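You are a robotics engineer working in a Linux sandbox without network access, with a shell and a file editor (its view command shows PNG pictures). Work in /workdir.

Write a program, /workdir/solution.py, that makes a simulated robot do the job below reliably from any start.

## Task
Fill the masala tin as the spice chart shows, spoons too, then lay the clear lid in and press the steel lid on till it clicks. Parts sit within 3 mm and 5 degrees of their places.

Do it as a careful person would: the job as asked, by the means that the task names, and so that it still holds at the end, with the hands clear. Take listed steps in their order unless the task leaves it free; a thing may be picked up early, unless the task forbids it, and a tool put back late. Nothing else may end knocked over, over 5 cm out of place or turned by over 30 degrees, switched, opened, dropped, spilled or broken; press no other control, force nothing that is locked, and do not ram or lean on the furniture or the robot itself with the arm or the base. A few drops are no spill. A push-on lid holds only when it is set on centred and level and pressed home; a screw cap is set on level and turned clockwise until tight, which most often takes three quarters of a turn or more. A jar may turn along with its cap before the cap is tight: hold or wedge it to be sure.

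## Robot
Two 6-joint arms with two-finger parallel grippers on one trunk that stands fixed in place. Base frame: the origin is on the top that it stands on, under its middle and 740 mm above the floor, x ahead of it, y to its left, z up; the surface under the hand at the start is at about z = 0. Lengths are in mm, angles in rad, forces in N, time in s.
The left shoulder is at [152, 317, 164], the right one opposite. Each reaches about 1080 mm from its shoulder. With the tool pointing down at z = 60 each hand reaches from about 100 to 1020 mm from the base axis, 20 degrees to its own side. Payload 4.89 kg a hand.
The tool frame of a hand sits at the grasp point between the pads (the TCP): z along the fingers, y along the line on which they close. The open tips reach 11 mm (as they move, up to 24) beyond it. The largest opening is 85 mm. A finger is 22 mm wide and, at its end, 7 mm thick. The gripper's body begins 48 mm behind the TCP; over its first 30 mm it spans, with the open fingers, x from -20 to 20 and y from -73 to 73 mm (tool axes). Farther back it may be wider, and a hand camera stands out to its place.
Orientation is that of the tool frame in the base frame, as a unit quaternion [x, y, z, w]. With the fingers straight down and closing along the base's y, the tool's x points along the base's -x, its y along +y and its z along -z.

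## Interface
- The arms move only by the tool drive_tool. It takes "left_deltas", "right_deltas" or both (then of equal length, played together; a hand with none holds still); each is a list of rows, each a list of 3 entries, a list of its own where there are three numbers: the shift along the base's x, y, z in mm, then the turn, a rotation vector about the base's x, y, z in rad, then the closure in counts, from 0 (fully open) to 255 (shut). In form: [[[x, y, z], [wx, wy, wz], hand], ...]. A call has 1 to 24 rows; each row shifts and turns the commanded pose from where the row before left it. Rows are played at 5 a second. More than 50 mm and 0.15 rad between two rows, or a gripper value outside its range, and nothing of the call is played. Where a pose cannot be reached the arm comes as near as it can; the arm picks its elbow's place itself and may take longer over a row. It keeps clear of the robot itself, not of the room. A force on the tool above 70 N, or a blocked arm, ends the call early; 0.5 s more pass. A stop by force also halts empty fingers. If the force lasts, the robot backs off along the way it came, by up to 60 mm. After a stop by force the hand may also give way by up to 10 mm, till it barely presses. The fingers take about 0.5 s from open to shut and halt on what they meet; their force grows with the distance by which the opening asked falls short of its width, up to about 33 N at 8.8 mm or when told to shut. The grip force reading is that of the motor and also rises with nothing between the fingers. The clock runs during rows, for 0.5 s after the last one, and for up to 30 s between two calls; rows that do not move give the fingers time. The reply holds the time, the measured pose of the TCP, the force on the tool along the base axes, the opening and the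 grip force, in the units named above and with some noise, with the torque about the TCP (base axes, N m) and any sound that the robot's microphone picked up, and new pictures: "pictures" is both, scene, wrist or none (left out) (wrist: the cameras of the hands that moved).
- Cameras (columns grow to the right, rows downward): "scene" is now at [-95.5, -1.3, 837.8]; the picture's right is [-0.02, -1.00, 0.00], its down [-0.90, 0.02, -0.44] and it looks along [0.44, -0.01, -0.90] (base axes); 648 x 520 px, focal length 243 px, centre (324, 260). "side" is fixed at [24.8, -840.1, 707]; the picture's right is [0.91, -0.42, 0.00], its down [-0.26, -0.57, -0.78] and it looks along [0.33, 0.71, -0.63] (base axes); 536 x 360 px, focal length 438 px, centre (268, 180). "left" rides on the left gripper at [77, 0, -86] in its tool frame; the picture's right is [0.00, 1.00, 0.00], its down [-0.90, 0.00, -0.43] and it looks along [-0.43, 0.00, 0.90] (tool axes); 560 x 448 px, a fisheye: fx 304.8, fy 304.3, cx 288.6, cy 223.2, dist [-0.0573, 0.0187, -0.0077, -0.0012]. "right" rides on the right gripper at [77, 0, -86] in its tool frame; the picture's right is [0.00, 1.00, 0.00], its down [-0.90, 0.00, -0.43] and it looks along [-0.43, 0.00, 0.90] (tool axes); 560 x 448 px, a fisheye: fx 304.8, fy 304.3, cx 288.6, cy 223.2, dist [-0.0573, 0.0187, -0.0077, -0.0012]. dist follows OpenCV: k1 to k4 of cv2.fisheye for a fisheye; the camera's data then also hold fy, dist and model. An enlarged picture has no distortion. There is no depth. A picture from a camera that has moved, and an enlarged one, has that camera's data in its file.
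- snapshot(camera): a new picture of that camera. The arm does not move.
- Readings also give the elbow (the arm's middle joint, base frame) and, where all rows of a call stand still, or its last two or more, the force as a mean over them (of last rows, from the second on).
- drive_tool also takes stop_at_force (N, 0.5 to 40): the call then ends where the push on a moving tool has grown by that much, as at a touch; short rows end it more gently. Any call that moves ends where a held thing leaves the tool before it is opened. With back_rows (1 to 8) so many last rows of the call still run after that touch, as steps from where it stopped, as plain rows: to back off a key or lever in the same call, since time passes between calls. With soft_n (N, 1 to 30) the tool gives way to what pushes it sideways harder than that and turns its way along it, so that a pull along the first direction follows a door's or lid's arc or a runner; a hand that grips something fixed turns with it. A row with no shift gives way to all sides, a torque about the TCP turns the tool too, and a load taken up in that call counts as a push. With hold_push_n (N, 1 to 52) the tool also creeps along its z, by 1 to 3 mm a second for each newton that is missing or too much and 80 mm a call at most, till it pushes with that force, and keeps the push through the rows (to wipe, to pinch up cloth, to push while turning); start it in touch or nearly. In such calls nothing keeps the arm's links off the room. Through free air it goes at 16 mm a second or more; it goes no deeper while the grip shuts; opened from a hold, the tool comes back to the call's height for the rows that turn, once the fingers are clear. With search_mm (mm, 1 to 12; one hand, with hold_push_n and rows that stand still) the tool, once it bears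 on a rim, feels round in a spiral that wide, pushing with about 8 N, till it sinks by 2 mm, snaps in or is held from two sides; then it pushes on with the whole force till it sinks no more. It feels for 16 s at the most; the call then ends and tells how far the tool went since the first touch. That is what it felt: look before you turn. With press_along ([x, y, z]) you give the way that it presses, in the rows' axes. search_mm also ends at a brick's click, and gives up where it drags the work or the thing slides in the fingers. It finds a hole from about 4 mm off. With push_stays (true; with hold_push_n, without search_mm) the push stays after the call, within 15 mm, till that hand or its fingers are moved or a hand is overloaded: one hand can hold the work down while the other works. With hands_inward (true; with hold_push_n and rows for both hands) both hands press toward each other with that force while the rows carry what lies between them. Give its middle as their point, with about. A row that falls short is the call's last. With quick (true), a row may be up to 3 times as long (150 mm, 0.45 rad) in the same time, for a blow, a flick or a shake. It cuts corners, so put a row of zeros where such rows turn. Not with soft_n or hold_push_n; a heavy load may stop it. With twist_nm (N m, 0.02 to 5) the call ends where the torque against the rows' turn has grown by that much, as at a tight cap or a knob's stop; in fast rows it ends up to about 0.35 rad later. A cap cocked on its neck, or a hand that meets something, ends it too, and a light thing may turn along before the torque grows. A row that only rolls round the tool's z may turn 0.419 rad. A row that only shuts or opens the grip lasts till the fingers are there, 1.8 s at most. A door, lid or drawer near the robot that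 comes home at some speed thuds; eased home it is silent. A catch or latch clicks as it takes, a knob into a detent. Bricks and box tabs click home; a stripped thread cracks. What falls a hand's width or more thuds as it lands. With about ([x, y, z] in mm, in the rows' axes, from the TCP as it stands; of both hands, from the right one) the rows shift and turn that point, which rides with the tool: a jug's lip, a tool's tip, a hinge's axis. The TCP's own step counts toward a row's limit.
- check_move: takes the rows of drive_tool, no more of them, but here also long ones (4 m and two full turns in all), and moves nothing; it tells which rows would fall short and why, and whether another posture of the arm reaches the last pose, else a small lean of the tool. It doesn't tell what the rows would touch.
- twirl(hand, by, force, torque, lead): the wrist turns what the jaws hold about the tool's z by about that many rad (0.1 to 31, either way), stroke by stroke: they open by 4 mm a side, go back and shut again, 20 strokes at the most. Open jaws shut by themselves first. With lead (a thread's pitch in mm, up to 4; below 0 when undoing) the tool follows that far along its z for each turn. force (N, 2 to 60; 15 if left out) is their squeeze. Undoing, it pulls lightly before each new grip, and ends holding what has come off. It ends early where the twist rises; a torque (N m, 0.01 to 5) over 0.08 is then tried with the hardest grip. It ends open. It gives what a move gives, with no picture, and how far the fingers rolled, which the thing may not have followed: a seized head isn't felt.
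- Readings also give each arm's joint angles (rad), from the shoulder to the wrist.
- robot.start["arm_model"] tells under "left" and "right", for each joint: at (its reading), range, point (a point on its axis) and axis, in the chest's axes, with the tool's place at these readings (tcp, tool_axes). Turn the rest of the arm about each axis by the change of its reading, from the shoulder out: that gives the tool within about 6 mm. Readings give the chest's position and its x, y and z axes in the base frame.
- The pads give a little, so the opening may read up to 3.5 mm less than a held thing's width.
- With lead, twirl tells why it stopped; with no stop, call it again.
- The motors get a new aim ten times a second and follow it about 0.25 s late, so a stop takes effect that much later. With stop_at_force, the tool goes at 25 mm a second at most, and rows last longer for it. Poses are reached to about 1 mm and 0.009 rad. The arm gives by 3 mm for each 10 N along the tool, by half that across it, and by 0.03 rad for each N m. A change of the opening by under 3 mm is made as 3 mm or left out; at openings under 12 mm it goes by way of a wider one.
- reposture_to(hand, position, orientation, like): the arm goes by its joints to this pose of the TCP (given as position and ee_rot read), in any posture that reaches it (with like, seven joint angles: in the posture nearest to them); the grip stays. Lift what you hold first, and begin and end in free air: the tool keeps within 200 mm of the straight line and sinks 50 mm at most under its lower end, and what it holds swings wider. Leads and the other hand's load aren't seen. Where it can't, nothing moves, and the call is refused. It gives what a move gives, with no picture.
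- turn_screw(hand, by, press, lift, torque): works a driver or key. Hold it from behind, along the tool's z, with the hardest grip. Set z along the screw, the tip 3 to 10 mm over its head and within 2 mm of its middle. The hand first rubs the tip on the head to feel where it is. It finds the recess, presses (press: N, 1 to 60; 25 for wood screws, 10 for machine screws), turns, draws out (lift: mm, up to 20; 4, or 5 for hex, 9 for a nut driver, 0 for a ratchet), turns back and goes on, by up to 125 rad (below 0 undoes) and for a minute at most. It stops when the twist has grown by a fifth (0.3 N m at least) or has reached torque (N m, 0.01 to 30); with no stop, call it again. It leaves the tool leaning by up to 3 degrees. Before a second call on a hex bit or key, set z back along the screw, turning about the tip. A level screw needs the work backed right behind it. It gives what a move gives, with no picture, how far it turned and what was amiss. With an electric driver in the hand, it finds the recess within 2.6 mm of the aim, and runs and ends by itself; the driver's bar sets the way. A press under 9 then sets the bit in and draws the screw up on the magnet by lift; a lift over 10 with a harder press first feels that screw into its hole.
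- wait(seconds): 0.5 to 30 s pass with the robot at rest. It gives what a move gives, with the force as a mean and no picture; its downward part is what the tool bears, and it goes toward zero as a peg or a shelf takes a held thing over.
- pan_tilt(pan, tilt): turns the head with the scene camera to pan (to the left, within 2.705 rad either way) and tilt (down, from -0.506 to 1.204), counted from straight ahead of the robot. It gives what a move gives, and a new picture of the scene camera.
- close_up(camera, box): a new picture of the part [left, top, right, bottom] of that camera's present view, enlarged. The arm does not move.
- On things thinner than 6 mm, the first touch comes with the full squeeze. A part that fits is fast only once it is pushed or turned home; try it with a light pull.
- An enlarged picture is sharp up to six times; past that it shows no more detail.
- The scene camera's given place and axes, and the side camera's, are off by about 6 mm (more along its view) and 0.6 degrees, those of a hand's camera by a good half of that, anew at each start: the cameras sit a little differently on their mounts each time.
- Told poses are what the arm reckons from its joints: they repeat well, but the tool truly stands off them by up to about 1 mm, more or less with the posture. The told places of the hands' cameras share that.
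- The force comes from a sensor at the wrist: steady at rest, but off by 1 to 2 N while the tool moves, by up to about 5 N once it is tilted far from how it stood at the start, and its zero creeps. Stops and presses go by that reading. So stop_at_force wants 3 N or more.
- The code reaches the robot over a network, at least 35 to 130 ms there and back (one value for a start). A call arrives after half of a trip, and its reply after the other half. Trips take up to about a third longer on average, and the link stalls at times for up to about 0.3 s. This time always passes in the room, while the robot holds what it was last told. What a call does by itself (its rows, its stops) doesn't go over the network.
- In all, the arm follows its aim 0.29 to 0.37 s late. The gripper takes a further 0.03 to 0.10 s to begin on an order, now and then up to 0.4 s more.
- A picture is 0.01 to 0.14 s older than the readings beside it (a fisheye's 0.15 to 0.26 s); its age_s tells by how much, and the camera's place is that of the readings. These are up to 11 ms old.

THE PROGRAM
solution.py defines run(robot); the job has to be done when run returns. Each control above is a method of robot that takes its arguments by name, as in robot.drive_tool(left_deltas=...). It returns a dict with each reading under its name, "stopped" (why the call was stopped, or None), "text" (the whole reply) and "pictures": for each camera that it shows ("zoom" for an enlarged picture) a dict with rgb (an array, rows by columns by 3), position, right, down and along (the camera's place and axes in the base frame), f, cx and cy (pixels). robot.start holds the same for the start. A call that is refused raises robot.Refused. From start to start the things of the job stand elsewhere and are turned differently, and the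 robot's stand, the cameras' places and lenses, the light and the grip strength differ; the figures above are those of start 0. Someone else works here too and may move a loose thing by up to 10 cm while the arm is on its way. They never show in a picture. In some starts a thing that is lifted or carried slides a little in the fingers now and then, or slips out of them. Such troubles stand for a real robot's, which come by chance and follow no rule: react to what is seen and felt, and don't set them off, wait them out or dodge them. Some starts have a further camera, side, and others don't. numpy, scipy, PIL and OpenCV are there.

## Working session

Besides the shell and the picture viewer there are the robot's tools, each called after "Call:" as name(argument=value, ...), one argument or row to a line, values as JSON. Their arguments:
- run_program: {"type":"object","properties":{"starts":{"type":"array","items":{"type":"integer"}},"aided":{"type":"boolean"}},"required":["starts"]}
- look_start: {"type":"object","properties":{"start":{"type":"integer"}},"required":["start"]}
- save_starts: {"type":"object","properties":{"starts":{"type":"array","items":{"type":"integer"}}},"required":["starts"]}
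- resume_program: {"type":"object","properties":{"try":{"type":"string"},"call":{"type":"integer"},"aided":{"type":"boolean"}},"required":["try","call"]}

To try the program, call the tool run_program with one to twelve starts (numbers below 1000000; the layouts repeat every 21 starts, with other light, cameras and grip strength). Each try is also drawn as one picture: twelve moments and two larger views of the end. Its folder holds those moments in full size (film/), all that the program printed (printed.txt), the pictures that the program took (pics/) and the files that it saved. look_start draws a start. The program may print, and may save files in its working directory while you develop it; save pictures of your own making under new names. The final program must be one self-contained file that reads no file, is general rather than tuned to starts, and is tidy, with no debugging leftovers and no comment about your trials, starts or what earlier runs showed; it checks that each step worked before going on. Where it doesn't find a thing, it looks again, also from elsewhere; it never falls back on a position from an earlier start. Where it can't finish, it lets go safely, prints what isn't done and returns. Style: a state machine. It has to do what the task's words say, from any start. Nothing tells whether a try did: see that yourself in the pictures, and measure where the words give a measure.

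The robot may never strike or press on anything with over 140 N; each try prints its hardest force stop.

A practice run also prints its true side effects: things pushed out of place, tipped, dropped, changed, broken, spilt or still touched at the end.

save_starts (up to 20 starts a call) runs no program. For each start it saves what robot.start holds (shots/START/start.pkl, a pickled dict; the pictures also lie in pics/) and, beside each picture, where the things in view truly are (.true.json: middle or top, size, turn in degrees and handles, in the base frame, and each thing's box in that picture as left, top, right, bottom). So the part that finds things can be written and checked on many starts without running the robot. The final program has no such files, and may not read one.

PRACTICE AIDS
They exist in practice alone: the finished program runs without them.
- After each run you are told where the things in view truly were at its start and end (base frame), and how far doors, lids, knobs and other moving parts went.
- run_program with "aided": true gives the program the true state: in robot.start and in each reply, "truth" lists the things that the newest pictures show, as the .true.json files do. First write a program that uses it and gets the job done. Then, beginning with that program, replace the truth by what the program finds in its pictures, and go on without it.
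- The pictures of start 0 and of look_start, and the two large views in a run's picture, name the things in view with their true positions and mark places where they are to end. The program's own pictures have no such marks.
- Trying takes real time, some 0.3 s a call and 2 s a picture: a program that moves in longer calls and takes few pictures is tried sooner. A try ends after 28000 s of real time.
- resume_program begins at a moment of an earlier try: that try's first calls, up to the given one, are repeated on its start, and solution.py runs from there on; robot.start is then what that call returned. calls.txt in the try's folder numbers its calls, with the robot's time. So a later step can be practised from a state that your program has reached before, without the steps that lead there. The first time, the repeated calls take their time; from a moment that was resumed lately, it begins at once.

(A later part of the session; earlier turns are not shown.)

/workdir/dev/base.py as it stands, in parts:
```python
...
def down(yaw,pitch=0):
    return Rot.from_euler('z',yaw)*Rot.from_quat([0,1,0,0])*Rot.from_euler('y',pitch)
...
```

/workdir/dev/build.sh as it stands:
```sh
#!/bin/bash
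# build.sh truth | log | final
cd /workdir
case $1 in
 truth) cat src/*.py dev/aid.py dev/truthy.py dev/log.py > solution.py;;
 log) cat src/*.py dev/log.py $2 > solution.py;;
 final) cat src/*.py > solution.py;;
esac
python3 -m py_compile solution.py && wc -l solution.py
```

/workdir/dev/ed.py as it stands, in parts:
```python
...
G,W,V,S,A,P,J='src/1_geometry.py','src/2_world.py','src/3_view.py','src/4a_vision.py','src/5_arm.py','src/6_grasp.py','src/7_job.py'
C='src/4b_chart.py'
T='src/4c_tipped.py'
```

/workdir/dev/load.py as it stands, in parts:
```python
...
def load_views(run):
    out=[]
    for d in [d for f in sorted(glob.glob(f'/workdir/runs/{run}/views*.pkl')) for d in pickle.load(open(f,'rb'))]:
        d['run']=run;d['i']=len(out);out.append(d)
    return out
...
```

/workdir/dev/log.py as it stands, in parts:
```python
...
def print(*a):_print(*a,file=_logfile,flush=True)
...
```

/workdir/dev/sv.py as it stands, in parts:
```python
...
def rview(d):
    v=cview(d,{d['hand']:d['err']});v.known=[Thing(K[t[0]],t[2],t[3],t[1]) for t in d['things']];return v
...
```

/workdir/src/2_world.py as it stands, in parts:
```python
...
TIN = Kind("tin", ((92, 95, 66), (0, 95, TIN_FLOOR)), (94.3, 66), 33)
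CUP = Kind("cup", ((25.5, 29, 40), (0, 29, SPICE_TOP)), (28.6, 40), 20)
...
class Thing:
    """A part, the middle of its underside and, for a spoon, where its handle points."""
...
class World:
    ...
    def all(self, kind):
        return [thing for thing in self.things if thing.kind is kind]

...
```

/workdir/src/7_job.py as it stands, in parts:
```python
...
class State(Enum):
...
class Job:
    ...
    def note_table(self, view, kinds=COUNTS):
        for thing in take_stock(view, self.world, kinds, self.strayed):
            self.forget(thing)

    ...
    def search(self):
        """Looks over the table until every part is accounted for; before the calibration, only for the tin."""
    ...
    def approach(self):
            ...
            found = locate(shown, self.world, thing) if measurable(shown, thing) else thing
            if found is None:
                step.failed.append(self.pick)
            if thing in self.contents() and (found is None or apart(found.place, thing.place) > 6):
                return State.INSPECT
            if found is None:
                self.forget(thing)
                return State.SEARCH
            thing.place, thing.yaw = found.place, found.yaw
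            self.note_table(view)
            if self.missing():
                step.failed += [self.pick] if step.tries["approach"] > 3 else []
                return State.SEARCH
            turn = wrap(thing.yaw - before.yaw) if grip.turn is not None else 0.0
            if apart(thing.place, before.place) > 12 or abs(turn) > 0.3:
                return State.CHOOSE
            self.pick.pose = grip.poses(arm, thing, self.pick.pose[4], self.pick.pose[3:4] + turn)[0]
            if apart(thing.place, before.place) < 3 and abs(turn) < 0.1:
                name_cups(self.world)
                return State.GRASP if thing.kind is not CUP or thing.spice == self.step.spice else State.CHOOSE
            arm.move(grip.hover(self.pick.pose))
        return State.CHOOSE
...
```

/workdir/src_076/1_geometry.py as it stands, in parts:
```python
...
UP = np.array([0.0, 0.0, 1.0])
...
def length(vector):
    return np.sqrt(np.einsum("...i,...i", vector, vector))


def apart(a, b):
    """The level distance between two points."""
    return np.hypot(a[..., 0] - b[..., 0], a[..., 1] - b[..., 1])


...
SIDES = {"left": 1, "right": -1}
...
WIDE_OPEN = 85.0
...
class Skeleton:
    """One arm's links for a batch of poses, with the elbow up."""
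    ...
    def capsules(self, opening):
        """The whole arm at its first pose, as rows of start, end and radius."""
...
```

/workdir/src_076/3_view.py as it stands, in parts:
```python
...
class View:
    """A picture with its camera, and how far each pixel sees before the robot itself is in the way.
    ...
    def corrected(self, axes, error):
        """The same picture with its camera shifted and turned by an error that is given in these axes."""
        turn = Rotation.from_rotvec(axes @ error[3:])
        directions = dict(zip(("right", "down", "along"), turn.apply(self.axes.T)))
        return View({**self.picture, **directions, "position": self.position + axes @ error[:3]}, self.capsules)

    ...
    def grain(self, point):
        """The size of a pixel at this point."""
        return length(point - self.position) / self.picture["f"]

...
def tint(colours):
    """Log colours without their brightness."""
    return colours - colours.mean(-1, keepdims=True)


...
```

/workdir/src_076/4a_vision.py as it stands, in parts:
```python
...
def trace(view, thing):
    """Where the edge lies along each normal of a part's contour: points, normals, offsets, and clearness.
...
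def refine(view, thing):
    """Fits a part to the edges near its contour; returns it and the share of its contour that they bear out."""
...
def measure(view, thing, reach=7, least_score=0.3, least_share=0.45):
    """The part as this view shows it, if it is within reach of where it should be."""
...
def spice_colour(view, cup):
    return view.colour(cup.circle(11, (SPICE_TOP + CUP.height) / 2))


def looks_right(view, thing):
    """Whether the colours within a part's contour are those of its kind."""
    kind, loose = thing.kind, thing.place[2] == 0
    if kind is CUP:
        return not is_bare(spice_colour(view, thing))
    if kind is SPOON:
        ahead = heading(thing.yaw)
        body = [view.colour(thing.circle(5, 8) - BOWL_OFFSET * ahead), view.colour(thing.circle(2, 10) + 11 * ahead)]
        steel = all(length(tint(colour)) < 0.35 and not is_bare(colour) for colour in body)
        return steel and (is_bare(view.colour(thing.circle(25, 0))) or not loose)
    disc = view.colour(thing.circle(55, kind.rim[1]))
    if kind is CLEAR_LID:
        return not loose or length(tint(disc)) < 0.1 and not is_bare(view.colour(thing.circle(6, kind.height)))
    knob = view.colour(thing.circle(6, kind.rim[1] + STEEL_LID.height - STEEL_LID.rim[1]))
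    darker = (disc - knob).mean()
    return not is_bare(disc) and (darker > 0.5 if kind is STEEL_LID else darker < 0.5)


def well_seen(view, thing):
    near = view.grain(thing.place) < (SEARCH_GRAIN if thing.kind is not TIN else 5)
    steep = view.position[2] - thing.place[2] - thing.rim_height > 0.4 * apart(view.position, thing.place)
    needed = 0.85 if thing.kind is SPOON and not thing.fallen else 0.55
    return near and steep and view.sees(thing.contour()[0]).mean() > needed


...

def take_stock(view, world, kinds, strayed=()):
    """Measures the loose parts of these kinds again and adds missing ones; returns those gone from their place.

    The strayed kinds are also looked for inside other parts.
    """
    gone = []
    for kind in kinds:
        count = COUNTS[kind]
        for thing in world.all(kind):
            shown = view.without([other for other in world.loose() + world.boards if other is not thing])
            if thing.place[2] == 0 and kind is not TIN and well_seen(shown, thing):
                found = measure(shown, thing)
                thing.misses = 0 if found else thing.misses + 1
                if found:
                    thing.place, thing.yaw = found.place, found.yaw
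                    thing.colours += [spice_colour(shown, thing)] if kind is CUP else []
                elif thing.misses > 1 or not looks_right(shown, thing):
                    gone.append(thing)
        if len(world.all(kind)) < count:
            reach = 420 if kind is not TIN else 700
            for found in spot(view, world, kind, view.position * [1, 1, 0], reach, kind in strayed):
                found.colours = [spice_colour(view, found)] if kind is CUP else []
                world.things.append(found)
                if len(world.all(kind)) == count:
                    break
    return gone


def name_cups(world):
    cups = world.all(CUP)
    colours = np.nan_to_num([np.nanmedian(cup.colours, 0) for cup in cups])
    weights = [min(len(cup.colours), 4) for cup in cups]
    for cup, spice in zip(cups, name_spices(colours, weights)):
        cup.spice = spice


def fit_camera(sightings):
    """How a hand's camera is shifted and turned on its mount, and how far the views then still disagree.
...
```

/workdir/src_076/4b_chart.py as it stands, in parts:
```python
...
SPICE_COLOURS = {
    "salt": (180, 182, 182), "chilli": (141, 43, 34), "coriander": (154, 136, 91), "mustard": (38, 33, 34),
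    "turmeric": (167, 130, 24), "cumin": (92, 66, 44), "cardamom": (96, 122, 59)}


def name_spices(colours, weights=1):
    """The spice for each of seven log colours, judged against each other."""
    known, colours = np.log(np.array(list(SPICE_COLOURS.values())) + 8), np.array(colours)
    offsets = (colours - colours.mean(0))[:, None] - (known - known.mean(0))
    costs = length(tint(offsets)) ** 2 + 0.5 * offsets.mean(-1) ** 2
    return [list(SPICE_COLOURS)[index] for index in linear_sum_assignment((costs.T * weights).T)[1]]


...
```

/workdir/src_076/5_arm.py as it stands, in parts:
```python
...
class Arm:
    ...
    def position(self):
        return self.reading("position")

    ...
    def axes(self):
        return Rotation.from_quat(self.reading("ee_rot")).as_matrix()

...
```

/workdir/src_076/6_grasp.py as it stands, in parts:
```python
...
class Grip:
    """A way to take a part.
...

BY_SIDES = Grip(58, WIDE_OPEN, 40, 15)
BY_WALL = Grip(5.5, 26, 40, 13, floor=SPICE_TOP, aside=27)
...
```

View /tmp/m172b.png

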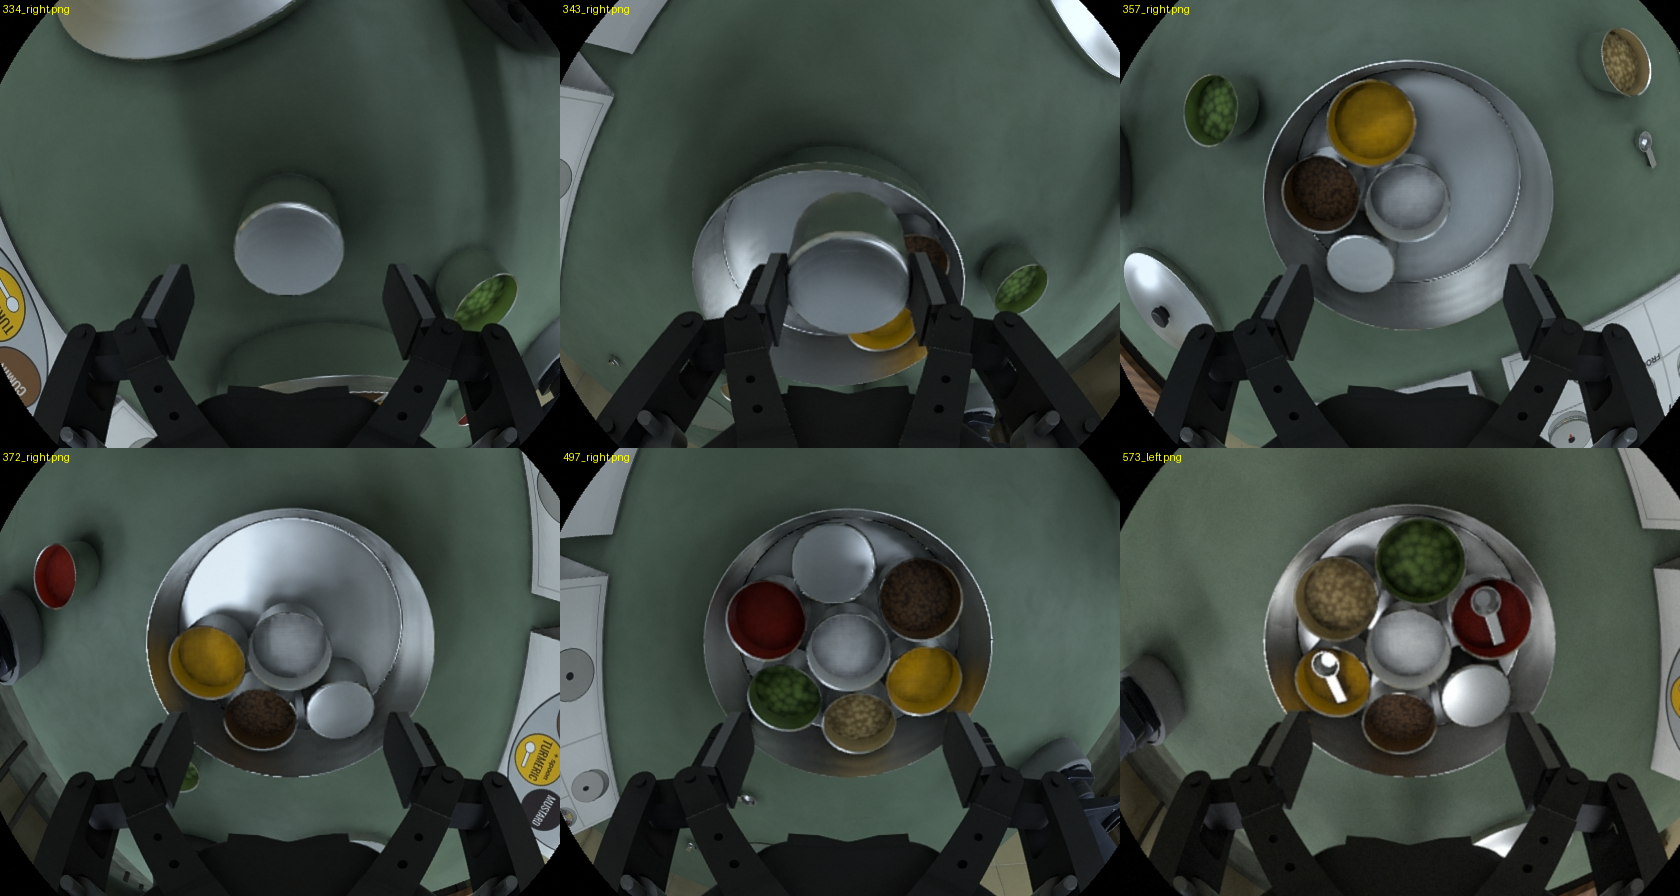

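```bash
cd /workdir && cat src/3_view.py; cat dev/m134.py; cat dev/t_94.py; sed -n 1,112p src/1_geometry.py; ls runs/*/views.pkl | wc -l; df -h /workdir | tail -1
python3 - <<'EOF'
import glob,re,numpy as np,collections
W=collections.defaultdict(list)
for f in sorted(glob.glob('/workdir/runs/0[4-7]*/log.txt')):
    L=open(f).read().split('\n');last=None
    for l in L:
        m=re.search(r'approach (\w+) cup \w+ \[(.*?)\] w(\S+)',l)
        if m:last=(float(m[2].split()[-1]),m[3])
        m=re.search(r'grasp (\w+) cup w (\S+)',l)
        if m and last and last[1]=='58':W[round(abs(last[0]))].append(float(m[2]))
for k,v in sorted(W.items()):
    v=np.array(v);v=v[v<62];print(k,len(v),np.percentile(v,[0,1,5,50,95,100]))
EOF
```

```text
# ---------------------------------------------------------------------------------- pictures

class View:
    """A picture with its camera, and how far each pixel sees before the robot itself is in the way.

    slack is how far the camera's height may be off.
    """

    def __init__(self, picture, capsules, slack=0.0):
        self.picture, self.capsules, self.slack = picture, capsules, slack
        self.position = np.array(picture["position"], float)
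        self.axes = np.column_stack([picture[name] for name in ("right", "down", "along")])
        self.log = np.log(picture["rgb"].astype(np.float32) + 8)
        self.sight = np.full(self.log.shape[:2], 1e5, np.float32)
        spheres = [(centre, 1.05 * radius + 1.5) for start, end, radius in capsules
                   for centre in np.linspace(start, end, int(2 * length(end - start) / radius) + 2)]
        for centre, radius in sorted(spheres, key=lambda sphere: -length(sphere[0] - self.position)):
            self._hide_sphere(centre, radius)
        if "dist" in picture:
            rows, columns = np.indices(self.sight.shape)
            self.sight[np.hypot(columns - picture["cx"], rows - picture["cy"]) > 0.93 * picture["f"]] = 0

    def _hide_sphere(self, centre, radius):
        distance = length(centre - self.position)
        if distance > radius + 5:
            ring = heading(around(16))[:, :2] @ np.linalg.svd((centre - self.position)[None])[2][1:]
            self._hide(centre + radius / np.sqrt(1 - (radius / distance) ** 2) * ring, distance)

    def _hide(self, outline, beyond=0.0):
        pixels = self.project(outline)
        pixels = pixels[np.abs(pixels).max(1) < 9000]
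        if len(pixels) > 2:
            cv2.fillConvexPoly(self.sight, cv2.convexHull(pixels.astype(np.int32)), beyond)

    def corrected(self, axes, error):
        """The same picture with its camera shifted and turned by an error that is given in these axes."""
        turn = Rotation.from_rotvec(axes @ error[3:])
        directions = dict(zip(("right", "down", "along"), turn.apply(self.axes.T)))
        return View({**self.picture, **directions, "position": self.position + axes @ error[:3]}, self.capsules)

    def without(self, things, rims=()):
        """The same view with what these things hide masked out, and what lies within the rims of others."""
        view = copy(self)
        view.sight = self.sight.copy()
        for thing in things:
            view._hide(thing.outline())
        for thing in rims:
            view._hide(thing.circle(thing.kind.radius + 3, thing.rim_height))
        return view

    def project(self, points):
        """Columns and rows of points; those that the lens cannot see land far outside."""
        lens, local = self.picture, (points - self.position) @ self.axes
        off_axis = np.hypot(local[..., 0], local[..., 1]) + 1e-9
        angle = np.arctan2(off_axis, local[..., 2])
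        if "dist" in lens:
            spread = angle * np.polyval([*lens["dist"][::-1], 1], angle ** 2)
        else:
            spread = np.tan(angle)
        pixels = local[..., :2] * (spread / off_axis)[..., None] * [lens["f"], lens.get("fy", lens["f"])]
        return np.where(angle[..., None] < 1.3, pixels + [lens["cx"] - 0.5, lens["cy"] - 0.5], -1e4)

    def sample(self, points):
        """Log colours at a grid of points, and which of the points are in plain view."""
        pixels = self.project(points).astype(np.float32)
        colours = cv2.remap(self.log, pixels, None, cv2.INTER_LINEAR, borderMode=cv2.BORDER_REPLICATE)
        return colours, cv2.remap(self.sight, pixels, None, cv2.INTER_NEAREST) > length(points - self.position)

    def sees(self, points):
        return self.sample(points[None])[1][0]

    def grain(self, point):
        """The size of a pixel at this point."""
        return length(point - self.position) / self.picture["f"]

    def colour(self, points):
        """The middling colour of those points that are in view, against the table's."""
        colours, seen = self.sample(points[None])
        return np.median(colours[seen], 0) - self.table_colour if seen.mean() > 0.25 else np.full(3, np.nan)

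    @cached_property
    def table_colour(self):
        """The commonest colour of the surface before the robot."""
        colours, seen = self.sample(grid([0, -650], [550, 650], 10))
        colours = colours[seen]
        if len(colours) < 20:
            raise Trouble("the table is out of sight")
        colour = np.median(colours, 0)
        for width in (0.15, 0.08):
            offsets = length(tint(colours - colour))
            colour = np.median(colours[offsets <= max(width, np.percentile(offsets, 20))], 0)
        return colour


def grid(low, high, pitch, height=0.0):
    """Points over a level rectangle; x runs along the first index."""
    x, y = (np.arange(low[axis], high[axis], pitch) for axis in (0, 1))
    return np.stack(np.broadcast_arrays(x[:, None], y[None], height), -1).astype(float)


def tint(colours):
    """Log colours without their brightness."""
    return colours - colours.mean(-1, keepdims=True)


def best_run(sums):
    """The start and the end of the stretch with the greatest total."""
    totals = np.r_[0, np.cumsum(sums)]
    end = np.argmax(totals - np.minimum.accumulate(totals))
    return np.argmin(totals[:end + 1]), end


def find_table(views):
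    """The rectangle that holds the most of the table's colour and the least of others, and runs along its edges."""
    pitch, half = 8, 1400
    points = grid([-half, -half], [half + 1, half + 1], pitch)
    evidence, counts = np.zeros((2, *points.shape[:2]), np.float32)
    for view in views:
        colours, seen = view.sample(points)
        offset = cv2.GaussianBlur(colours, None, 0.7) - view.table_colour
        seen &= offset.min(-1) < 0.4
        evidence += seen * np.clip(2 - length(tint(offset)) / 0.02, -1, 1)
        counts += seen
    evidence = evidence / np.maximum(counts, 1) - 0.01
    edges = sum(edge_field(view, points)[0] for view in views)
    edges *= ndimage.binary_dilation(evidence > 0, iterations=3) & ndimage.binary_erosion(counts > 0, iterations=3)
    fits = []
    for yaw in np.radians(np.arange(-44.75, 45, 0.5)):
        turn = cv2.getRotationMatrix2D((half / pitch,) * 2, -np.degrees(yaw), 1)
        aligned, lines = (cv2.warpAffine(layer.astype(np.float32), turn, evidence.shape)
                          for layer in (evidence, (edges * np.exp(-2j * yaw)).real))
        sharpness = sum((np.diff(lines.sum(axis)) ** 2).sum() for axis in (0, 1))
        across = (half - 400) // pitch, (half + 400) // pitch
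        for _ in range(2):
            along = best_run(aligned[:, slice(*across)].sum(1))
            across = best_run(aligned[slice(*along)].sum(0))
        low, high = (np.array([along, across]).T - 0.5) * pitch - half
        fits.append((aligned[slice(*along), slice(*across)].sum() * sharpness, Table(yaw, low, high)))
    table = max(fits, key=lambda fit: fit[0])[1]
    if (table.high - table.low).min() < 400:
        raise Trouble("the table is out of sight")
    return table
import sys,glob,json;sys.path.insert(0,'/workdir')
from solution import *
np.set_printoptions(suppress=True,precision=1,linewidth=200)
r='/workdir/runs/073_start134/pics/'
M=np.array([[0,1,0],[-.9029,0,-.4298],[-.4298,0,.9029]]).T
def load(f):
    d=json.load(open(f[:-4]+'.json'));d['rgb']=cv2.imread(f)[...,::-1].copy()
    v=View(d,[],12);axes=v.axes@M.T
    tcp=v.position-axes@[77,0,-86]
    pose=np.r_[tcp,np.arctan2(-axes[0,1],axes[1,1]),0]
    return View(d,Skeleton('left',pose).capsules(85),12),axes
tin=Thing(TIN,np.array([266.,82,0]));S=[]
for f in sorted(glob.glob(r+'*left.png'))[1:6]:
    v,a=load(f);t=measure(v,tin,35,least_score=.45)
    if t:S.append((v,a,t))
err,d=fit_camera(S);print(len(S),err,d)
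for k in '471 474 488 493'.split():
    v,a=load(r+k+'_left.png');v=v.corrected(a,err)
    c=measure(v,Thing(TIN,np.array([268.,82,0]))).place
    cups=[measure(v,Thing(CUP,np.array([*p,4.]))) for p in [(327,67),(285,24),(227,38),(209,95),(251,140),(310,125)]]
    sp=measure(v,Thing(SPOON,np.array([207.,94,28]),np.radians(-104)))
    P=np.array([complex(*(t.place-c)[:2]) for t in cups]);Q=60.5*np.exp(-1j*around(6));g=np.angle((P*Q.conj()).sum());Q=Q*np.exp(1j*g)
    s=complex(*(sp.place-c)[:2])
    print(k,'tin',c[:2],'spoon',sp.place[:2],'to place %.1f to cup %.1f'%(abs(s-Q[3]),abs(s-P[3])),'ring',np.abs(P-Q),'yaw %.1f'%np.degrees(g))
from sv import *
np.set_printoptions(suppress=True,precision=1,linewidth=200)
class FR:
    def __init__(s,rd):s.start=rd
def job_at(run,k):
    d=pickle.loads(pickle.load(open(f'/workdir/runs/{run}/dumps.pkl','rb'))[k]);v=pickle.load(open(f'/workdir/runs/{run}/views.pkl','rb'))[3]
    j=Job(FR(v['readings']));w=j.world
    w.table=Table(*d['table']);w.boards=[Board(*b) for b in d['boards']];w.things=[Thing(K[t[0]],*t[1:]) for t in d['things']]
    j.steps=[Step(K[k],s,n,None if i is None else w.things[i],Counter(t)) for k,s,n,i,t in d['steps']];j.pattern_yaw=d['pattern']
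    for a,x in zip(w.arms,d['arms']):a.closure,a.camera_error,a.rest,a.at_rest=x
    return j
if __name__=='__main__':
  j=job_at('064_start94',8);w=j.world;sh=np.array([254,228,0])-j.tin.place
  for t in [j.tin]+j.contents():t.place=t.place+sh
  print([(str(t),t.place) for t in w.things])
  sp=min(w.all(SPOON),key=lambda t:t.place[0])
  for arm,grip,pitch in product(w.arms,grips_to_shift(sp),LEANS):
    poses=grip.poses(arm,sp,pitch);hv=grip.hover(poses)
    room,own=(m.reshape(3,-1).min(0) for m in w.margins(arm,np.concatenate([poses,hv,shifted(poses,14*UP)]),grip.width+4,skip=[sp]))
    k=np.argmax(np.minimum(room,own))
    if min(room[k],own[k])>-25:print(arm.hand,grip.width,round(np.degrees(pitch)),poses[k],'room %.0f own %.0f'%(room[k],own[k]))
"""Fills a masala tin as its spice chart shows, lays the clear lid in and presses the steel lid on.

Lengths are in mm, angles in rad. A pose is [x, y, z, yaw, pitch]: the fingers always close along a
level line, and with pitch 0 they point straight down.
"""
import re
from collections import Counter
from contextlib import contextmanager
from copy import copy
from dataclasses import dataclass, field, replace
from enum import Enum, auto
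from functools import cached_property, partial
from itertools import product

import cv2
import numpy as np
from scipy import ndimage
from scipy.optimize import least_squares, linear_sum_assignment
from scipy.signal import fftconvolve
from scipy.spatial.transform import Rotation


class Trouble(Exception):
    """A step did not work."""


# ---------------------------------------------------------------------------------- geometry

UP = np.array([0.0, 0.0, 1.0])


def heading(angle):
    """The level unit vector at this angle from the base's x."""
    return np.stack([np.cos(angle), np.sin(angle), np.zeros_like(angle)], -1)


def bearing(vector):
    return np.arctan2(vector[..., 1], vector[..., 0])


def wrap(angle):
    return (angle + np.pi) % (2 * np.pi) - np.pi


def around(count):
    return np.arange(count) * 2 * np.pi / count


def length(vector):
    return np.sqrt(np.einsum("...i,...i", vector, vector))


def apart(a, b):
    """The level distance between two points."""
    return np.hypot(a[..., 0] - b[..., 0], a[..., 1] - b[..., 1])


def to_segment(points, start, end):
    along = end - start
    share = np.clip(((points - start) * along).sum(-1) / (along * along).sum(-1), 0, 1)
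    return length(points - start - share[..., None] * along)


def turned(vector, angle):
    """The vector turned about the vertical."""
    return vector[0] * heading(angle) + vector[1] * heading(angle + np.pi / 2) + vector[2] * UP


def tool_axes(poses):
    """The tool's x, y and z as the columns of a matrix."""
    ahead, pitch = heading(poses[..., 3]), poses[..., 4, None]
    x = np.sin(pitch) * UP - np.cos(pitch) * ahead
    z = -np.cos(pitch) * UP - np.sin(pitch) * ahead
    return np.stack([x, np.cross(z, x), z], -1)


def shifted(poses, shift):
    moved = np.array(poses, float)
    moved[..., :3] += shift
    return moved


def backed_off(poses, distance):
    return shifted(poses, -np.asarray(distance)[..., None] * tool_axes(poses)[..., 2])


def steps_along(path, step, turn):
    """Poses along a chain of poses, without its first, at most a step and a turn apart."""
    poses = []
    for a, b in zip(path, path[1:]):
        count = int(max(length(b[:3] - a[:3]) / step, length(b[3:] - a[3:]) / turn)) + 1
        poses.append(np.linspace(a, b, count + 1)[1:])
    return np.concatenate(poses)


# ---------------------------------------------------------------------------------- the robot's body

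SIDES = {"left": 1, "right": -1}
SHOULDERS = {hand: np.array([60.0, 420 * side, 164]) for hand, side in SIDES.items()}
WIDE_OPEN = 85.0
FINGER_HALF_WIDTH = 11.0
FINGER_OUTLINE = (  # height over the tip, distance from the pad's face, half width
    [(height, out, FINGER_HALF_WIDTH) for height in (0, 12, 24, 37) for out in (0, 7)]
    + [(height, 13.4, 7) for height in (7, 17, 28, 39)] + [(44, 22, 12), (51, 32, 14)])
UPPER_ARM, FOREARM, WRIST_OFFSET, WRIST_LINK, WRIST_TO_TCP = 425, 392, 134, 100, 242
MAST = [(np.array(a, float), np.array(b, float), radius) for a, b, radius in (
    ([-10, 0, 0], [-165, 0, 620], 32), ([0, 0, -20], [0, 0, 15], 60), ([-100, 0, 95], [55, 0, 95], 22))]


def from_feet(points):
    """The level distance to the feet of the mast and of the arms."""
    return np.min([apart(points, UP) - 55] + [apart(points, shoulder) - 70 for shoulder in SHOULDERS.values()], 0)
159
/dev/vda        252G   17G   65G  21% /
0 625 [ 0.  56.3 56.4 57.3 57.8 57.8]
15 40 [56.4 56.4 56.4 57.1 57.7 57.7]
27 30 [56.2   56.316 56.645 57.1   57.7   57.8  ]
38 15 [56.7   56.714 56.77  57.2   57.3   57.3  ]
```

```bash
cd /workdir && cat dev/sv.py; grep -n "rim_height\|\.rim\b\|\.rim\[\|flipped\|\.upset" src/*.py; grep -h "examine" runs/0[5-7]*/log.txt | grep " cup \[" | wc -l;  grep "examine" runs/0[4-7]*/log.txt | grep " cup \[" | cut -c1-210 | awk -F'tilt ' '{split($2,a," "); if (a[1]>0) print}' | tail -30
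```

```text
"""sv.py RUN:idx ... : shows views with the robot mask dimmed and the known things' contours"""
from calib import *
K={k.name:k for k in COUNTS}
def rview(d):
    v=cview(d,{d['hand']:d['err']});v.known=[Thing(K[t[0]],t[2],t[3],t[1]) for t in d['things']];return v
def rworld(d,run):
    w=World();w.table=Table(*d['table']);w.things=[Thing(K[t[0]],t[2].copy(),t[3],t[1]) for t in d['things']]
    w.boards=[Board(*b) for b in pickle.loads(pickle.load(open(f'/workdir/runs/{run}/dumps.pkl','rb'))[0])['boards']];return w
if __name__=='__main__':
    ims=[];C={}
    for a in sys.argv[1:]:
        if ':' in a:r,a=a.split(':')
        if r not in C:C[r]=load_views(r)
        d=C[r][int(a)];v=rview(d);im=v.picture['rgb'][...,::-1].copy();im[v.sight<1e4]=im[v.sight<1e4]*.8+(50,0,0)
        for t in v.known:
            for p in v.project(t.contour()[0][::3]):
                if np.abs(p).max()<2000:cv2.circle(im,tuple(np.round(p).astype(int)),0,(255,0,255))
        im=cv2.resize(im,(560,448));cv2.putText(im,f"{r[4:]} {a} {d['state']}",(5,18),0,0.6,(0,0,255),2);ims.append(im)
    while len(ims)%3 and len(ims)>3:ims.append(ims[0]*0)
    cv2.imwrite('/workdir/v/show.png',np.vstack([np.hstack(ims[k:k+3]) for k in range(0,len(ims),3)]))
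src/2_world.py:62:    flipped: bool = False
src/2_world.py:71:        return self.flipped or self.tilt > 0
src/2_world.py:74:    def rim_height(self):
src/2_world.py:75:        return 2.0 if self.flipped else self.kind.rim[1]
src/2_world.py:89:        radius, height = self.kind.rim[0], self.rim_height
src/2_world.py:199:        walls = [apart(points, other.place) - other.kind.rim[0] for other in self.things
src/3_view.py:50:            view._hide(thing.circle(thing.kind.radius + 3, thing.rim_height))
src/4a_vision.py:23:    points = thing.place + pitch * grid([-half - span] * 2, [half + span + 1] * 2, 1) + thing.rim_height * UP
src/4a_vision.py:33:    places = points[half:-half, half:-half] - thing.rim_height * UP
src/4a_vision.py:134:    disc = view.colour(thing.circle(55, kind.rim[1]))
src/4a_vision.py:137:    knob = view.colour(thing.circle(6, kind.rim[1] + STEEL_LID.height - STEEL_LID.rim[1]))
src/4a_vision.py:144:    steep = view.position[2] - thing.place[2] - thing.rim_height > 0.4 * apart(view.position, thing.place)
src/4a_vision.py:157:    grazing = thing.flipped and view.position[2] < apart(view.position, thing.place)
src/4a_vision.py:176:            known = any(apart(other.place, thing.place) < 1.8 * kind.rim[0] for other in world.all(kind))
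src/4a_vision.py:196:    for flipped in (False, True):
src/4a_vision.py:197:        found = [fit for fit in (measure(view, replace(spoon, flipped=flipped), 12) for view in views) if fit]
src/4a_vision.py:256:            points = camera + sight * (TIN.rim[1] - camera[2]) / sight[:, 2:]
src/4a_vision.py:257:            rows.append((apart(points, middle) - TIN.rim[0]) * weights)
src/6_grasp.py:77:        return [replace(BY_FOOT, along=12.5) if thing.flipped else BY_HANDLE]
src/6_grasp.py:78:    return GRIPS_TO_PLACE[CUP] if kind is CUP else [BY_FOOT if thing.flipped else BY_HANDLE, BY_TIPS, BY_BOWL]
src/7_job.py:113:        if step.kind not in LIDS and not thing.upset and length(thing.place - self.target(step).place) < 15:
src/7_job.py:209:        self.strayed |= {thing.kind for thing in lost if thing.place[2] > 0 or thing.fallen or thing.upset}
src/7_job.py:311:        self.step = step = max(open_steps, key=lambda step: step.thing.upset)
src/7_job.py:314:        if step.kind is STEEL_LID and not (step.thing.upset or self.steps[-2].thing.settled):
src/7_job.py:351:        self.placing = Righting(self.world) if thing.flipped else Placing(self.world, thing, self.target(step))
src/7_job.py:414:        if found is None or apart(found.place, thing.place) > (6 if thing.flipped else 3):
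src/7_job.py:428:        if pick.direct and thing.flipped:
src/7_job.py:430:        by_tin = apart(thing.place, self.tin.place) < TIN.radius + thing.upset * thing.kind.radius
src/7_job.py:470:        thing.fallen, thing.settled, self.hold = thing.upset, False, None
src/7_job.py:711:        if thing and (thing.upset or thing in self.world.loose()):
59
runs/044_start37/log.txt:[175] t258 cpu4.0 examine None cup [227.   16.7  11.8] yaw 71 tilt 51 False 0.4713629859756837 mir 1 true [([226.0, 16.0, 32.0], 50)]
runs/045_start35/log.txt:[242] t364 cpu3.1 examine turmeric cup cup [277.4 109.4  10.4] yaw 4 tilt 88 False 0.3166575352903823 mir 0 true [([277.0, 110.0, 32.0], 87)]
runs/045_start35/log.txt:[269] t416 cpu4.5 examine turmeric cup cup [141.5 116.2   7.4] yaw 0 tilt 87 False 0.3967810592368547 mir 0 true [([141.0, 116.0, 28.0], 87)]
runs/045_start39/log.txt:[133] t211 cpu3.4 examine mustard cup cup [281.9  80.4  14.4] yaw 42 tilt 62 False 0.4424669271657825 mir 0 true [([282.0, 80.0, 36.0], 61)]
runs/045_start39/log.txt:[426] t645 cpu4.4 examine cumin cup cup [ 59.1 476.7  -2.7] yaw -250 tilt 89 False 0.1933096967478111 mir 3 true []
runs/045_start39/log.txt:[443] t672 cpu4.5 examine coriander cup cup [104.1 386.    4.7] yaw -53 tilt 84 False 0.20301241190591057 mir 3 true []
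runs/045_start39/log.txt:[622] t915 cpu3.1 examine coriander cup cup [331.8 187.   12.4] yaw -59 tilt 87 False 0.28377391114436906 mir 6 true [([333.0, 187.0, 32.0], 87)]
runs/045_start39/log.txt:[650] t966 cpu5.0 examine coriander cup cup [322.5 310.7   6.6] yaw -31 tilt 87 False 0.3514255757506374 mir 6 true [([322.0, 311.0, 28.0], 87)]
runs/045_start41/log.txt:[186] t267 cpu3.6 examine turmeric cup cup [219.9 -28.9  11.2] yaw -225 tilt 53 False 0.49509561834487653 mir 0 true [([220.0, -30.0, 32.0], 53)]
runs/045_start45/log.txt:[130] t201 cpu3.4 examine mustard cup cup [303.7  98.5  11.4] yaw 49 tilt 87 False 0.33898337219809205 mir 0 true [([303.0, 98.0, 32.0], 87)]
runs/046_start35/log.txt:[421] t637 cpu7.4 examine None cup [ 383.8 -127.7   -1.9] yaw -249 tilt 180 False 0.35498698570073506 mir 1 true [([384.0, -128.0, 20.0], 180)]
runs/046_start35/log.txt:[447] t682 cpu7.4 examine coriander cup cup [ 364.4 -135.1    6. ] yaw 83 tilt 88 False 0.43825314359597467 mir 0 true [([365.0, -135.0, 28.0], 87)]
runs/051_start47/log.txt:[120] t176 cpu6.7 examine salt cup cup [ 266.2 -225.8    7.3] yaw -73 tilt 87 False 0.324 mir 1 true [([267.0, -226.0, 28.0], 87)]
runs/061_start75/log.txt:[211] t307 cpu9.5 examine chilli cup cup [ 48.2 228.3   6.4] yaw 121 tilt 87 False  mir 0 true [([49.0, 229.0, 28.0], 87)]
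runs/061_start75/log.txt:[238] t358 cpu10.5 examine cumin cup cup [ 95.3 186.1   7.5] yaw 16 tilt 87 False  mir 0 true [([95.0, 186.0, 28.0], 87)]
runs/061_start75/log.txt:[301] t459 cpu9.9 examine chilli cup cup [183.2 293.4   5. ] yaw 119 tilt 88 False  mir 0 true [([183.0, 293.0, 28.0], 87)]
runs/061_start79/log.txt:[389] t633 cpu7.9 examine cumin cup cup [ 460.5 -140.7    6.4] yaw -171 tilt 86 False  mir 0 true [([461.0, -141.0, 28.0], 87)]
runs/061_start83/log.txt:[200] t320 cpu9.5 examine cumin cup cup [ 386.9 -247.4    6.8] yaw -81 tilt 87 False  mir 0 true [([386.0, -247.0, 28.0], 87)]
runs/061_start86/log.txt:[112] t176 cpu9.4 examine salt cup cup [290.4 114.5  10.8] yaw 80 tilt 87 False  mir 0 true [([290.0, 114.0, 32.0], 87)]
runs/061_start88/log.txt:[239] t360 cpu8.7 examine cumin cup cup [261.4  48.8   7.3] yaw 72 tilt 87 False  mir 0 true [([262.0, 49.0, 28.0], 87)]
runs/070_start108/log.txt:[320] t480 cpu7.6 examine chilli cup cup [470.4 173.1   6.9] yaw 20 tilt 87 False  mir 0 true [([471.0, 172.0, 28.0], 87)]
runs/070_start113/log.txt:[115] t196 cpu8.5 examine mustard cup cup [159.3 -44.8   7.7] yaw -135 tilt 86 False  mir 0 true [([159.0, -43.0, 28.0], 87)]
```

```bash
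cd /workdir && dev/build.sh final && cat dev/calib.py | head -40; cat > dev/t_flip.py <<'EOF'
from sv import *
import glob,json,os
from multiprocessing import Pool
np.set_printoptions(suppress=True,precision=2,linewidth=200)
END=replace(CUP,name='end',rim=(27.8,40))
def radius(v,place):
    t,share=refine(v,Thing(END,place))
    p,n,o,w=trace(v,t)
    if w.sum()<10:return None
    return 27.8+np.median(o[w>0.3]),w.sum(),float(v.grain(place+40*UP)),np.degrees(np.arctan2(apart(v.position,place),v.position[2]-40-place[2]))
M=np.array([[0,1,0],[-.9029,0,-.4298],[-.4298,0,.9029]]).T
def load(f,hand):
    d=json.load(open(f[:-4]+'.json'));d['rgb']=cv2.imread(f)[...,::-1].copy()
    v=View(d,[],12);axes=v.axes@M.T
    tcp=v.position-axes@[77,0,-86]
    pose=np.r_[tcp,np.arctan2(-axes[0,1],axes[1,1]),np.arctan2(axes[2,0],-axes[2,2])]
    return View(d,Skeleton(hand,pose).capsules(85),12),axes
def errs(run,tin):
    E={}
    for hand in SIDES:
        S=[]
        for f in sorted(glob.glob(f'/workdir/runs/{run}/pics/*{hand}.png'))[1:6]:
            v,a=load(f,hand);t=measure(v,Thing(TIN,np.array(tin,float)),35,least_score=.45)
            if t:S.append((v,a,t))
        E[hand]=fit_camera(S)[0]
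    return E
def pview(run,k,E):
    f=glob.glob(f'/workdir/runs/{run}/pics/{k:03d}_*.png')[0];hand=f.split('_')[-1][:-4]
    v,a=load(f,hand);return v.corrected(a,E[hand])
def one(run):
    out=[]
    for i,d in enumerate(load_views(run)):
        if d['err'] is None or d['state'] not in('approach','examine','inspect') or not d['truth']:continue
        if d['state']=='inspect' and i%3:continue
        v=rview(d)
        if any('lid' in t['name'] and t['centre'][2]>40 for t in d['truth']):continue
        for t in d['truth']:
            if t['name'].endswith('cup') and (t['tilt']<2 or t['tilt']>178):
                c=Thing(CUP,np.array(t['centre'])-20*UP)
                if not well_seen(v,c):continue
                r=radius(v,c.place)
                if r:out.append((run,i,d['state'],t['name'],t['tilt'],c.place[2],*r))
    return out
if __name__=='__main__':
    E=errs('080_start172',[301,-101,0])
    for k in (136,139,143,146,149,156,160,164,166,174):
        v=pview('080_start172',k,E);t=measure(v,Thing(CUP,np.array([285.,-278,0])),25)
        print(k,t and t.place,t and np.array(radius(v,t.place)),t and spice_colour(v,t))
    runs=['046_start35']+[os.path.basename(r) for r in glob.glob('/workdir/runs/061_*')+glob.glob('/workdir/runs/070_*')]
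    R=sum(Pool(4).map(one,runs),[]);pickle.dump(R,open('/tmp/flip.pkl','wb'))
    for r in R:
        if r[4]>90:print(r[:6],np.array(r[6:]))
    for z in (0,4):
      for name in sorted({r[3] for r in R}):
        for g0,g1 in ((0,.5),(.5,.8),(.8,1.4)):
            x=[r[6] for r in R if r[3]==name and r[4]<90 and g0<r[8]<=g1 and r[5]==z]
            if x:print(z,name,g1,len(x),np.percentile(x,[0,1,10,50,100]))
EOF
cd dev && time python3 t_flip.py
```

```text
2336 solution.py
"""per-run camera calibration from the recorded calibrate views"""
from load import *
import load
RUNS=['020_start1','020_start11','020_start16','026_start2','027_start4','027_start9']
VERB=0
class FA:
    def __init__(s,d,e):s.axes=Rotation.from_quat(d['readings'][d['hand']+'_ee_rot']).as_matrix();s.camera_error=e
def cview(d,E):
    pic=dict(d['pic']);pic['rgb']=cv2.imdecode(pic['rgb'],1)
    v=View(pic,caps_from(d['readings']),12 if d['hand'] else 0)
    if d['hand'] and E[d['hand']] is not None:v=v.corrected(FA(d,0).axes,E[d['hand']])
    v.d=d;w=World();world_from_truth(w,d['truth']);v.true=w.things;return v
def calibrate(V):
    E={h:None for h in SIDES};S={}
    for h in SIDES:
        s=S[h]=[]
        for d in V:
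            if d['state']=='calibrate' and d['hand']==h:
                v=cview(d,E);t=[t for t in v.true if t.kind is TIN]
                f=t and measure(v,t[0],30)
                if f:s.append((v,FA(d,0).axes,f))
    F={h:fit_camera(S[h]) for h in SIDES};VERB and print([round(float(f[1]),2) for f in F.values()])
    return {h:F[h][0] if F[h][1]<.6 else fit_camera(S[h][2:])[0] for h in SIDES},S
if __name__=='__main__':
    np.set_printoptions(suppress=True,precision=1,linewidth=200)
    out={}
    for r in RUNS:
        V=load_views(r);E,S=calibrate(V);out[r]=E
        for h in SIDES:
            res=[]
            for v,_,f in S[h]:
                w=cview(v.d,E);t=[t for t in w.true if t.kind is TIN][0];g=measure(w,t);res.append(np.r_[(g.place-t.place)[:2],0,g.share])
            res=np.array(res);print(r,h,len(res),E[h]*[1,1,1,1e3,1e3,1e3],'mean',res[:,:2].mean(0),'sd',res[:,:3].std(0).round(2).tolist(),'z %.1f share %.2f'%(res[:,2].mean(),res[:,3].min()))
    pickle.dump(out,open('/workdir/dev/cal.pkl','wb'))
136 [ 275.02 -274.34    0.  ] [28.4  54.11  0.85 14.85] [1.06 0.92 1.07]
139 None None None
143 [ 273.13 -277.47    0.  ] [26.57 67.    0.96 52.92] [0.51 0.41 0.54]
146 [ 273.1  -277.31    0.  ] [26.56 67.    0.94 52.37] [0.57 0.46 0.59]
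149 [ 273.31 -277.05    0.  ] [27.5  55.28  0.71  9.27] [0.66 0.54 0.71]
156 [ 274.39 -275.84    0.  ] [26.04 59.34  0.87 43.51] [0.49 0.38 0.53]
160 [ 274.58 -276.93    0.  ] [26.57 51.    0.96 48.61] [0.55 0.44 0.58]
164 [ 273.95 -277.63    0.  ] [26.61 62.27  0.48 32.63] [0.49 0.39 0.53]
166 [ 273.94 -277.9     0.  ] [26.53 63.8   0.41 39.  ] [0.52 0.4  0.53]
174 [ 272.21 -278.36    0.  ] [26.84 51.47  0.86 15.93] [0.29 0.18 0.34]
('046_start35', 1, 'examine', 'coriander cup', 180, np.float64(0.0)) [26.59 62.8   0.97 56.73]
('046_start35', 3, 'examine', 'coriander cup', 180, np.float64(0.0)) [26.79 67.    1.09 60.61]
('046_start35', 6, 'examine', 'coriander cup', 180, np.float64(0.0)) [26.77 49.22  0.72 41.31]
('046_start35', 7, 'examine', 'coriander cup', 180, np.float64(0.0)) [26.51 66.    0.76 45.05]
('046_start35', 8, 'examine', 'coriander cup', 180, np.float64(0.0)) [26.46 59.34  0.73 42.93]
('046_start35', 9, 'examine', 'coriander cup', 180, np.float64(0.0)) [26.32 65.54  0.68 38.16]
('046_start35', 10, 'approach', 'coriander cup', 180, np.float64(0.0)) [26.42 66.    0.53 45.06]
0 cardamom cup 0.5 37 [27.65 27.67 27.8  28.39 28.78]
0 cardamom cup 0.8 27 [27.81 27.81 27.83 28.31 29.15]
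0 cardamom cup 1.4 42 [27.24 27.35 27.72 28.24 29.64]
0 chilli cup 0.5 36 [27.65 27.69 27.89 28.33 28.79]
0 chilli cup 0.8 31 [27.41 27.48 27.74 28.3  29.11]
0 chilli cup 1.4 26 [27.15 27.17 27.46 27.9  29.38]
0 coriander cup 0.5 37 [27.7  27.78 27.99 28.44 28.99]
0 coriander cup 0.8 19 [27.88 27.89 27.91 28.37 29.27]
0 coriander cup 1.4 23 [27.55 27.55 27.67 28.33 29.36]
0 cumin cup 0.5 36 [27.61 27.66 27.98 28.42 28.87]
0 cumin cup 0.8 46 [27.46 27.55 27.76 28.29 29.1 ]
0 cumin cup 1.4 39 [27.27 27.34 27.63 28.18 29.03]
0 mustard cup 0.5 40 [27.74 27.87 28.13 28.38 28.93]
0 mustard cup 0.8 31 [27.57 27.64 28.01 28.29 29.43]
0 mustard cup 1.4 4 [27.49 27.49 27.56 27.75 28.02]
0 salt cup 0.5 29 [28.62 28.63 28.68 28.74 28.84]
0 salt cup 0.8 8 [28.19 28.19 28.2  28.52 29.07]
0 salt cup 1.4 4 [28.86 28.86 28.86 28.97 29.45]
0 turmeric cup 0.5 30 [27.89 27.9  28.28 28.49 28.91]
0 turmeric cup 0.8 4 [28.08 28.08 28.1  28.17 28.47]
0 turmeric cup 1.4 13 [27.64 27.64 27.67 27.89 28.97]
4 cardamom cup 0.5 3 [28.68 28.69 28.72 28.88 29.  ]
4 cardamom cup 0.8 43 [27.43 27.54 28.02 28.47 28.92]
4 cardamom cup 1.4 2 [27.37 27.38 27.42 27.62 27.87]
4 chilli cup 0.5 11 [27.2  27.21 27.38 28.49 28.83]
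4 chilli cup 0.8 75 [26.9  27.03 27.96 28.29 28.82]
4 chilli cup 1.4 14 [27.25 27.26 27.45 28.   29.08]
4 coriander cup 0.5 4 [28.46 28.46 28.48 28.63 28.76]
4 coriander cup 0.8 91 [27.38 27.73 28.08 28.69 29.05]
4 coriander cup 1.4 23 [27.64 27.68 27.84 28.42 29.33]
4 cumin cup 0.8 51 [27.63 27.65 27.93 28.51 28.84]
4 cumin cup 1.4 1 [27.74 27.74 27.74 27.74 27.74]
4 mustard cup 0.5 2 [28.29 28.29 28.32 28.46 28.62]
4 mustard cup 0.8 112 [27.52 27.55 27.94 28.5  28.84]
4 mustard cup 1.4 38 [27.44 27.53 28.03 28.47 29.08]
4 salt cup 0.5 2 [28.49 28.49 28.49 28.51 28.53]
4 salt cup 0.8 144 [27.6  27.79 28.45 28.71 29.11]
4 salt cup 1.4 52 [27.58 27.7  28.29 28.84 29.41]
4 turmeric cup 0.5 1 [28.88 28.88 28.88 28.88 28.88]
4 turmeric cup 0.8 101 [27.44 27.56 28.25 28.6  29.12]
4 turmeric cup 1.4 41 [27.27 27.28 27.63 28.2  29.24]
real	0m33.533s
user	0m56.535s
sys	0m3.769s
```

```bash
cd /workdir && cp -r src src_080 && python3 - <<'EOF'
def edit(p,*pairs):
    s=open(p).read()
    for a,b in pairs:
        assert s.count(a)==1,(a,s.count(a))
        s=s.replace(a,b)
    open(p,'w').write(s)
edit('src/1_geometry.py',("from itertools import product","from itertools import permutations, product"),
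     ("least_squares, linear_sum_assignment","least_squares"))
edit('src/4b_chart.py',('''def name_spices(colours, weights=1):
    """The spice for each of seven log colours, judged against each other."""
    known, colours = np.log(np.array(list(SPICE_COLOURS.values())) + 8), np.array(colours)
    offsets = (colours - colours.mean(0))[:, None] - (known - known.mean(0))
    costs = length(tint(offsets)) ** 2 + 0.5 * offsets.mean(-1) ** 2
    return [list(SPICE_COLOURS)[index] for index in linear_sum_assignment((costs.T * weights).T)[1]]
''','''def name_spices(colours, weights=None):
    """The spice for each of seven log colours, judged against each other; one odd colour does not upset the rest."""
    orders = np.array(list(permutations(range(len(SPICE_COLOURS)))))
    offsets = np.array(colours) - np.log(np.array(list(SPICE_COLOURS.values())) + 8)[orders]
    offsets -= np.average(offsets, 1, weights)[:, None]
    costs = np.log1p((length(tint(offsets)) ** 2 + 0.5 * offsets.mean(-1) ** 2) / COLOUR_SCATTER ** 2)
    return [list(SPICE_COLOURS)[index] for index in orders[np.argmin(np.average(costs, 1, weights))]]
'''),('''"cardamom": (96, 122, 59)}
''','''"cardamom": (96, 122, 59)}
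COLOUR_SCATTER = 0.2  # how far light and shade take a spice's log colour
'''))
edit('src/4a_vision.py',('''    weights = [min(len(cup.colours), 4) for cup in cups]
''','''    weights = [0.01 if cup.upset else min(len(cup.colours), 4) for cup in cups]
'''),('''def take_stock(''','''def shows_bottom(view, cup):
    """Whether a level cup's upper end is its narrower one, so that it stands upside down."""
    between = 27.8
    end, _ = refine(view, Thing(replace(CUP, rim=(between, CUP.height)), cup.place))
    _, _, offsets, weights = trace(view, end)
    return weights.sum() > 25 and between + np.median(offsets[weights > 0.3]) < 27.05


def take_stock('''))
edit('src/4c_tipped.py',('''    if kind is CUP:
        thing.colours =''','''    if kind is CUP and level and sum(shows_bottom(view, thing) for view in views) > 1:
        thing.tilt = np.pi
    if kind is CUP:
        thing.colours ='''))
edit('src/6_grasp.py',("BY_SIDES = Grip(58, WIDE_OPEN, 40, 15)","BY_SIDES = Grip(58, WIDE_OPEN, 40, 15, leeway=(-2.7, 2.5))"))
edit('src/7_job.py',('''            thing.place, thing.yaw = found.place, found.yaw
            self.note_table(view)
''','''            thing.place, thing.yaw = found.place, found.yaw
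            if thing.kind is CUP and not thing.tilt and shows_bottom(shown, thing):
                thing.tilt = np.pi
                return State.CHOOSE
            self.note_table(view)
'''))
EOF
dev/build.sh final; grep -h "no hold\|   hold" runs/0[5-7]*/log.txt | awk '{w=($1=="no")?$3:$NF; if (w>45 && w<62) print w}' | sort -n | uniq -c | head -20
cat > dev/t_name.py <<'EOF'
from sv import *
import glob,os,solution
np.set_printoptions(suppress=True,precision=2,linewidth=200)
N=list(SPICE_COLOURS);orders=np.array(list(permutations(range(7))));known=np.log(np.array(list(SPICE_COLOURS.values()))+8)
sets=[]
for f in sorted(glob.glob('/workdir/runs/0[5-7]*/dumps.pkl')):
    D=[pickle.loads(d) for d in pickle.load(open(f,'rb'))]
    for k,d in enumerate(D[:-1]):
        cups=[t for t in d['things'] if t[0]=='cup']
        if len(cups)<7 or any(t[6] or not len(t[4]) for t in cups):continue
        later=[t for t in D[k+1]['things'] if t[0]=='cup']
        names=[t[3] or (l[3] if len(later)==7 else '') for t,l in zip(cups,later+later)]
        if sorted(names)!=sorted(N):continue
        sets.append((f.split('/')[-2],k,np.nan_to_num([np.nanmedian(t[4],0) for t in cups]),np.array([.01 if t[8] else min(len(t[4]),4) for t in cups]),names))
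print(len(sets))
def margin(c,w,names,sc):
    o=c-known[orders];o-=np.average(o,1,w)[:,None]
    cost=np.average(np.log1p((length(tint(o))**2+.5*o.mean(-1)**2)/sc**2),1,w)
    right=(orders==[N.index(n) for n in names]).all(1)
    return cost[~right].min()/cost[right][0]
rng=np.random.default_rng(0)
for sc in (.1,.2,.3,10):
    m=np.array([margin(*s[2:],sc) for s in sets])
    bad=[]
    for s in sets[::3]:
        c,w=s[2].copy(),s[3].copy();i=rng.integers(7);c[i]=np.array([.5,.4,.53])+rng.normal(0,.2);w[i]=4
        w1=w.copy();w1[i]=1
        bad.append((margin(c,w,s[4],sc)<1,margin(c,w1,s[4],sc)<1))
    print(sc,np.percentile(m,[0,1,5,50]),[(s[0],s[1]) for s,x in zip(sets,m) if x<1.05][:8],'odd cup misnames',np.mean(bad,0))
EOF
cd dev && python3 t_name.py
```

```text
2351 solution.py
      5 56.3
      3 56.4
      1 56.6
      1 56.7
      2 56.8
      1 56.9
      1 57.2
      1 57.5
      3 57.6
      2 57.7
      2 57.8
1439
0.1 [0.35 1.32 1.5  1.88] [('061_start75', 12)] odd cup misnames [0.7  0.01]
0.2 [0.25 1.57 1.78 2.46] [('061_start75', 12)] odd cup misnames [0.73 0.01]
0.3 [0.2  1.75 1.96 2.87] [('061_start75', 12)] odd cup misnames [0.75 0.02]
10 [0.13 2.05 2.23 3.83] [('061_start75', 12)] odd cup misnames [0.78 0.3 ]
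```

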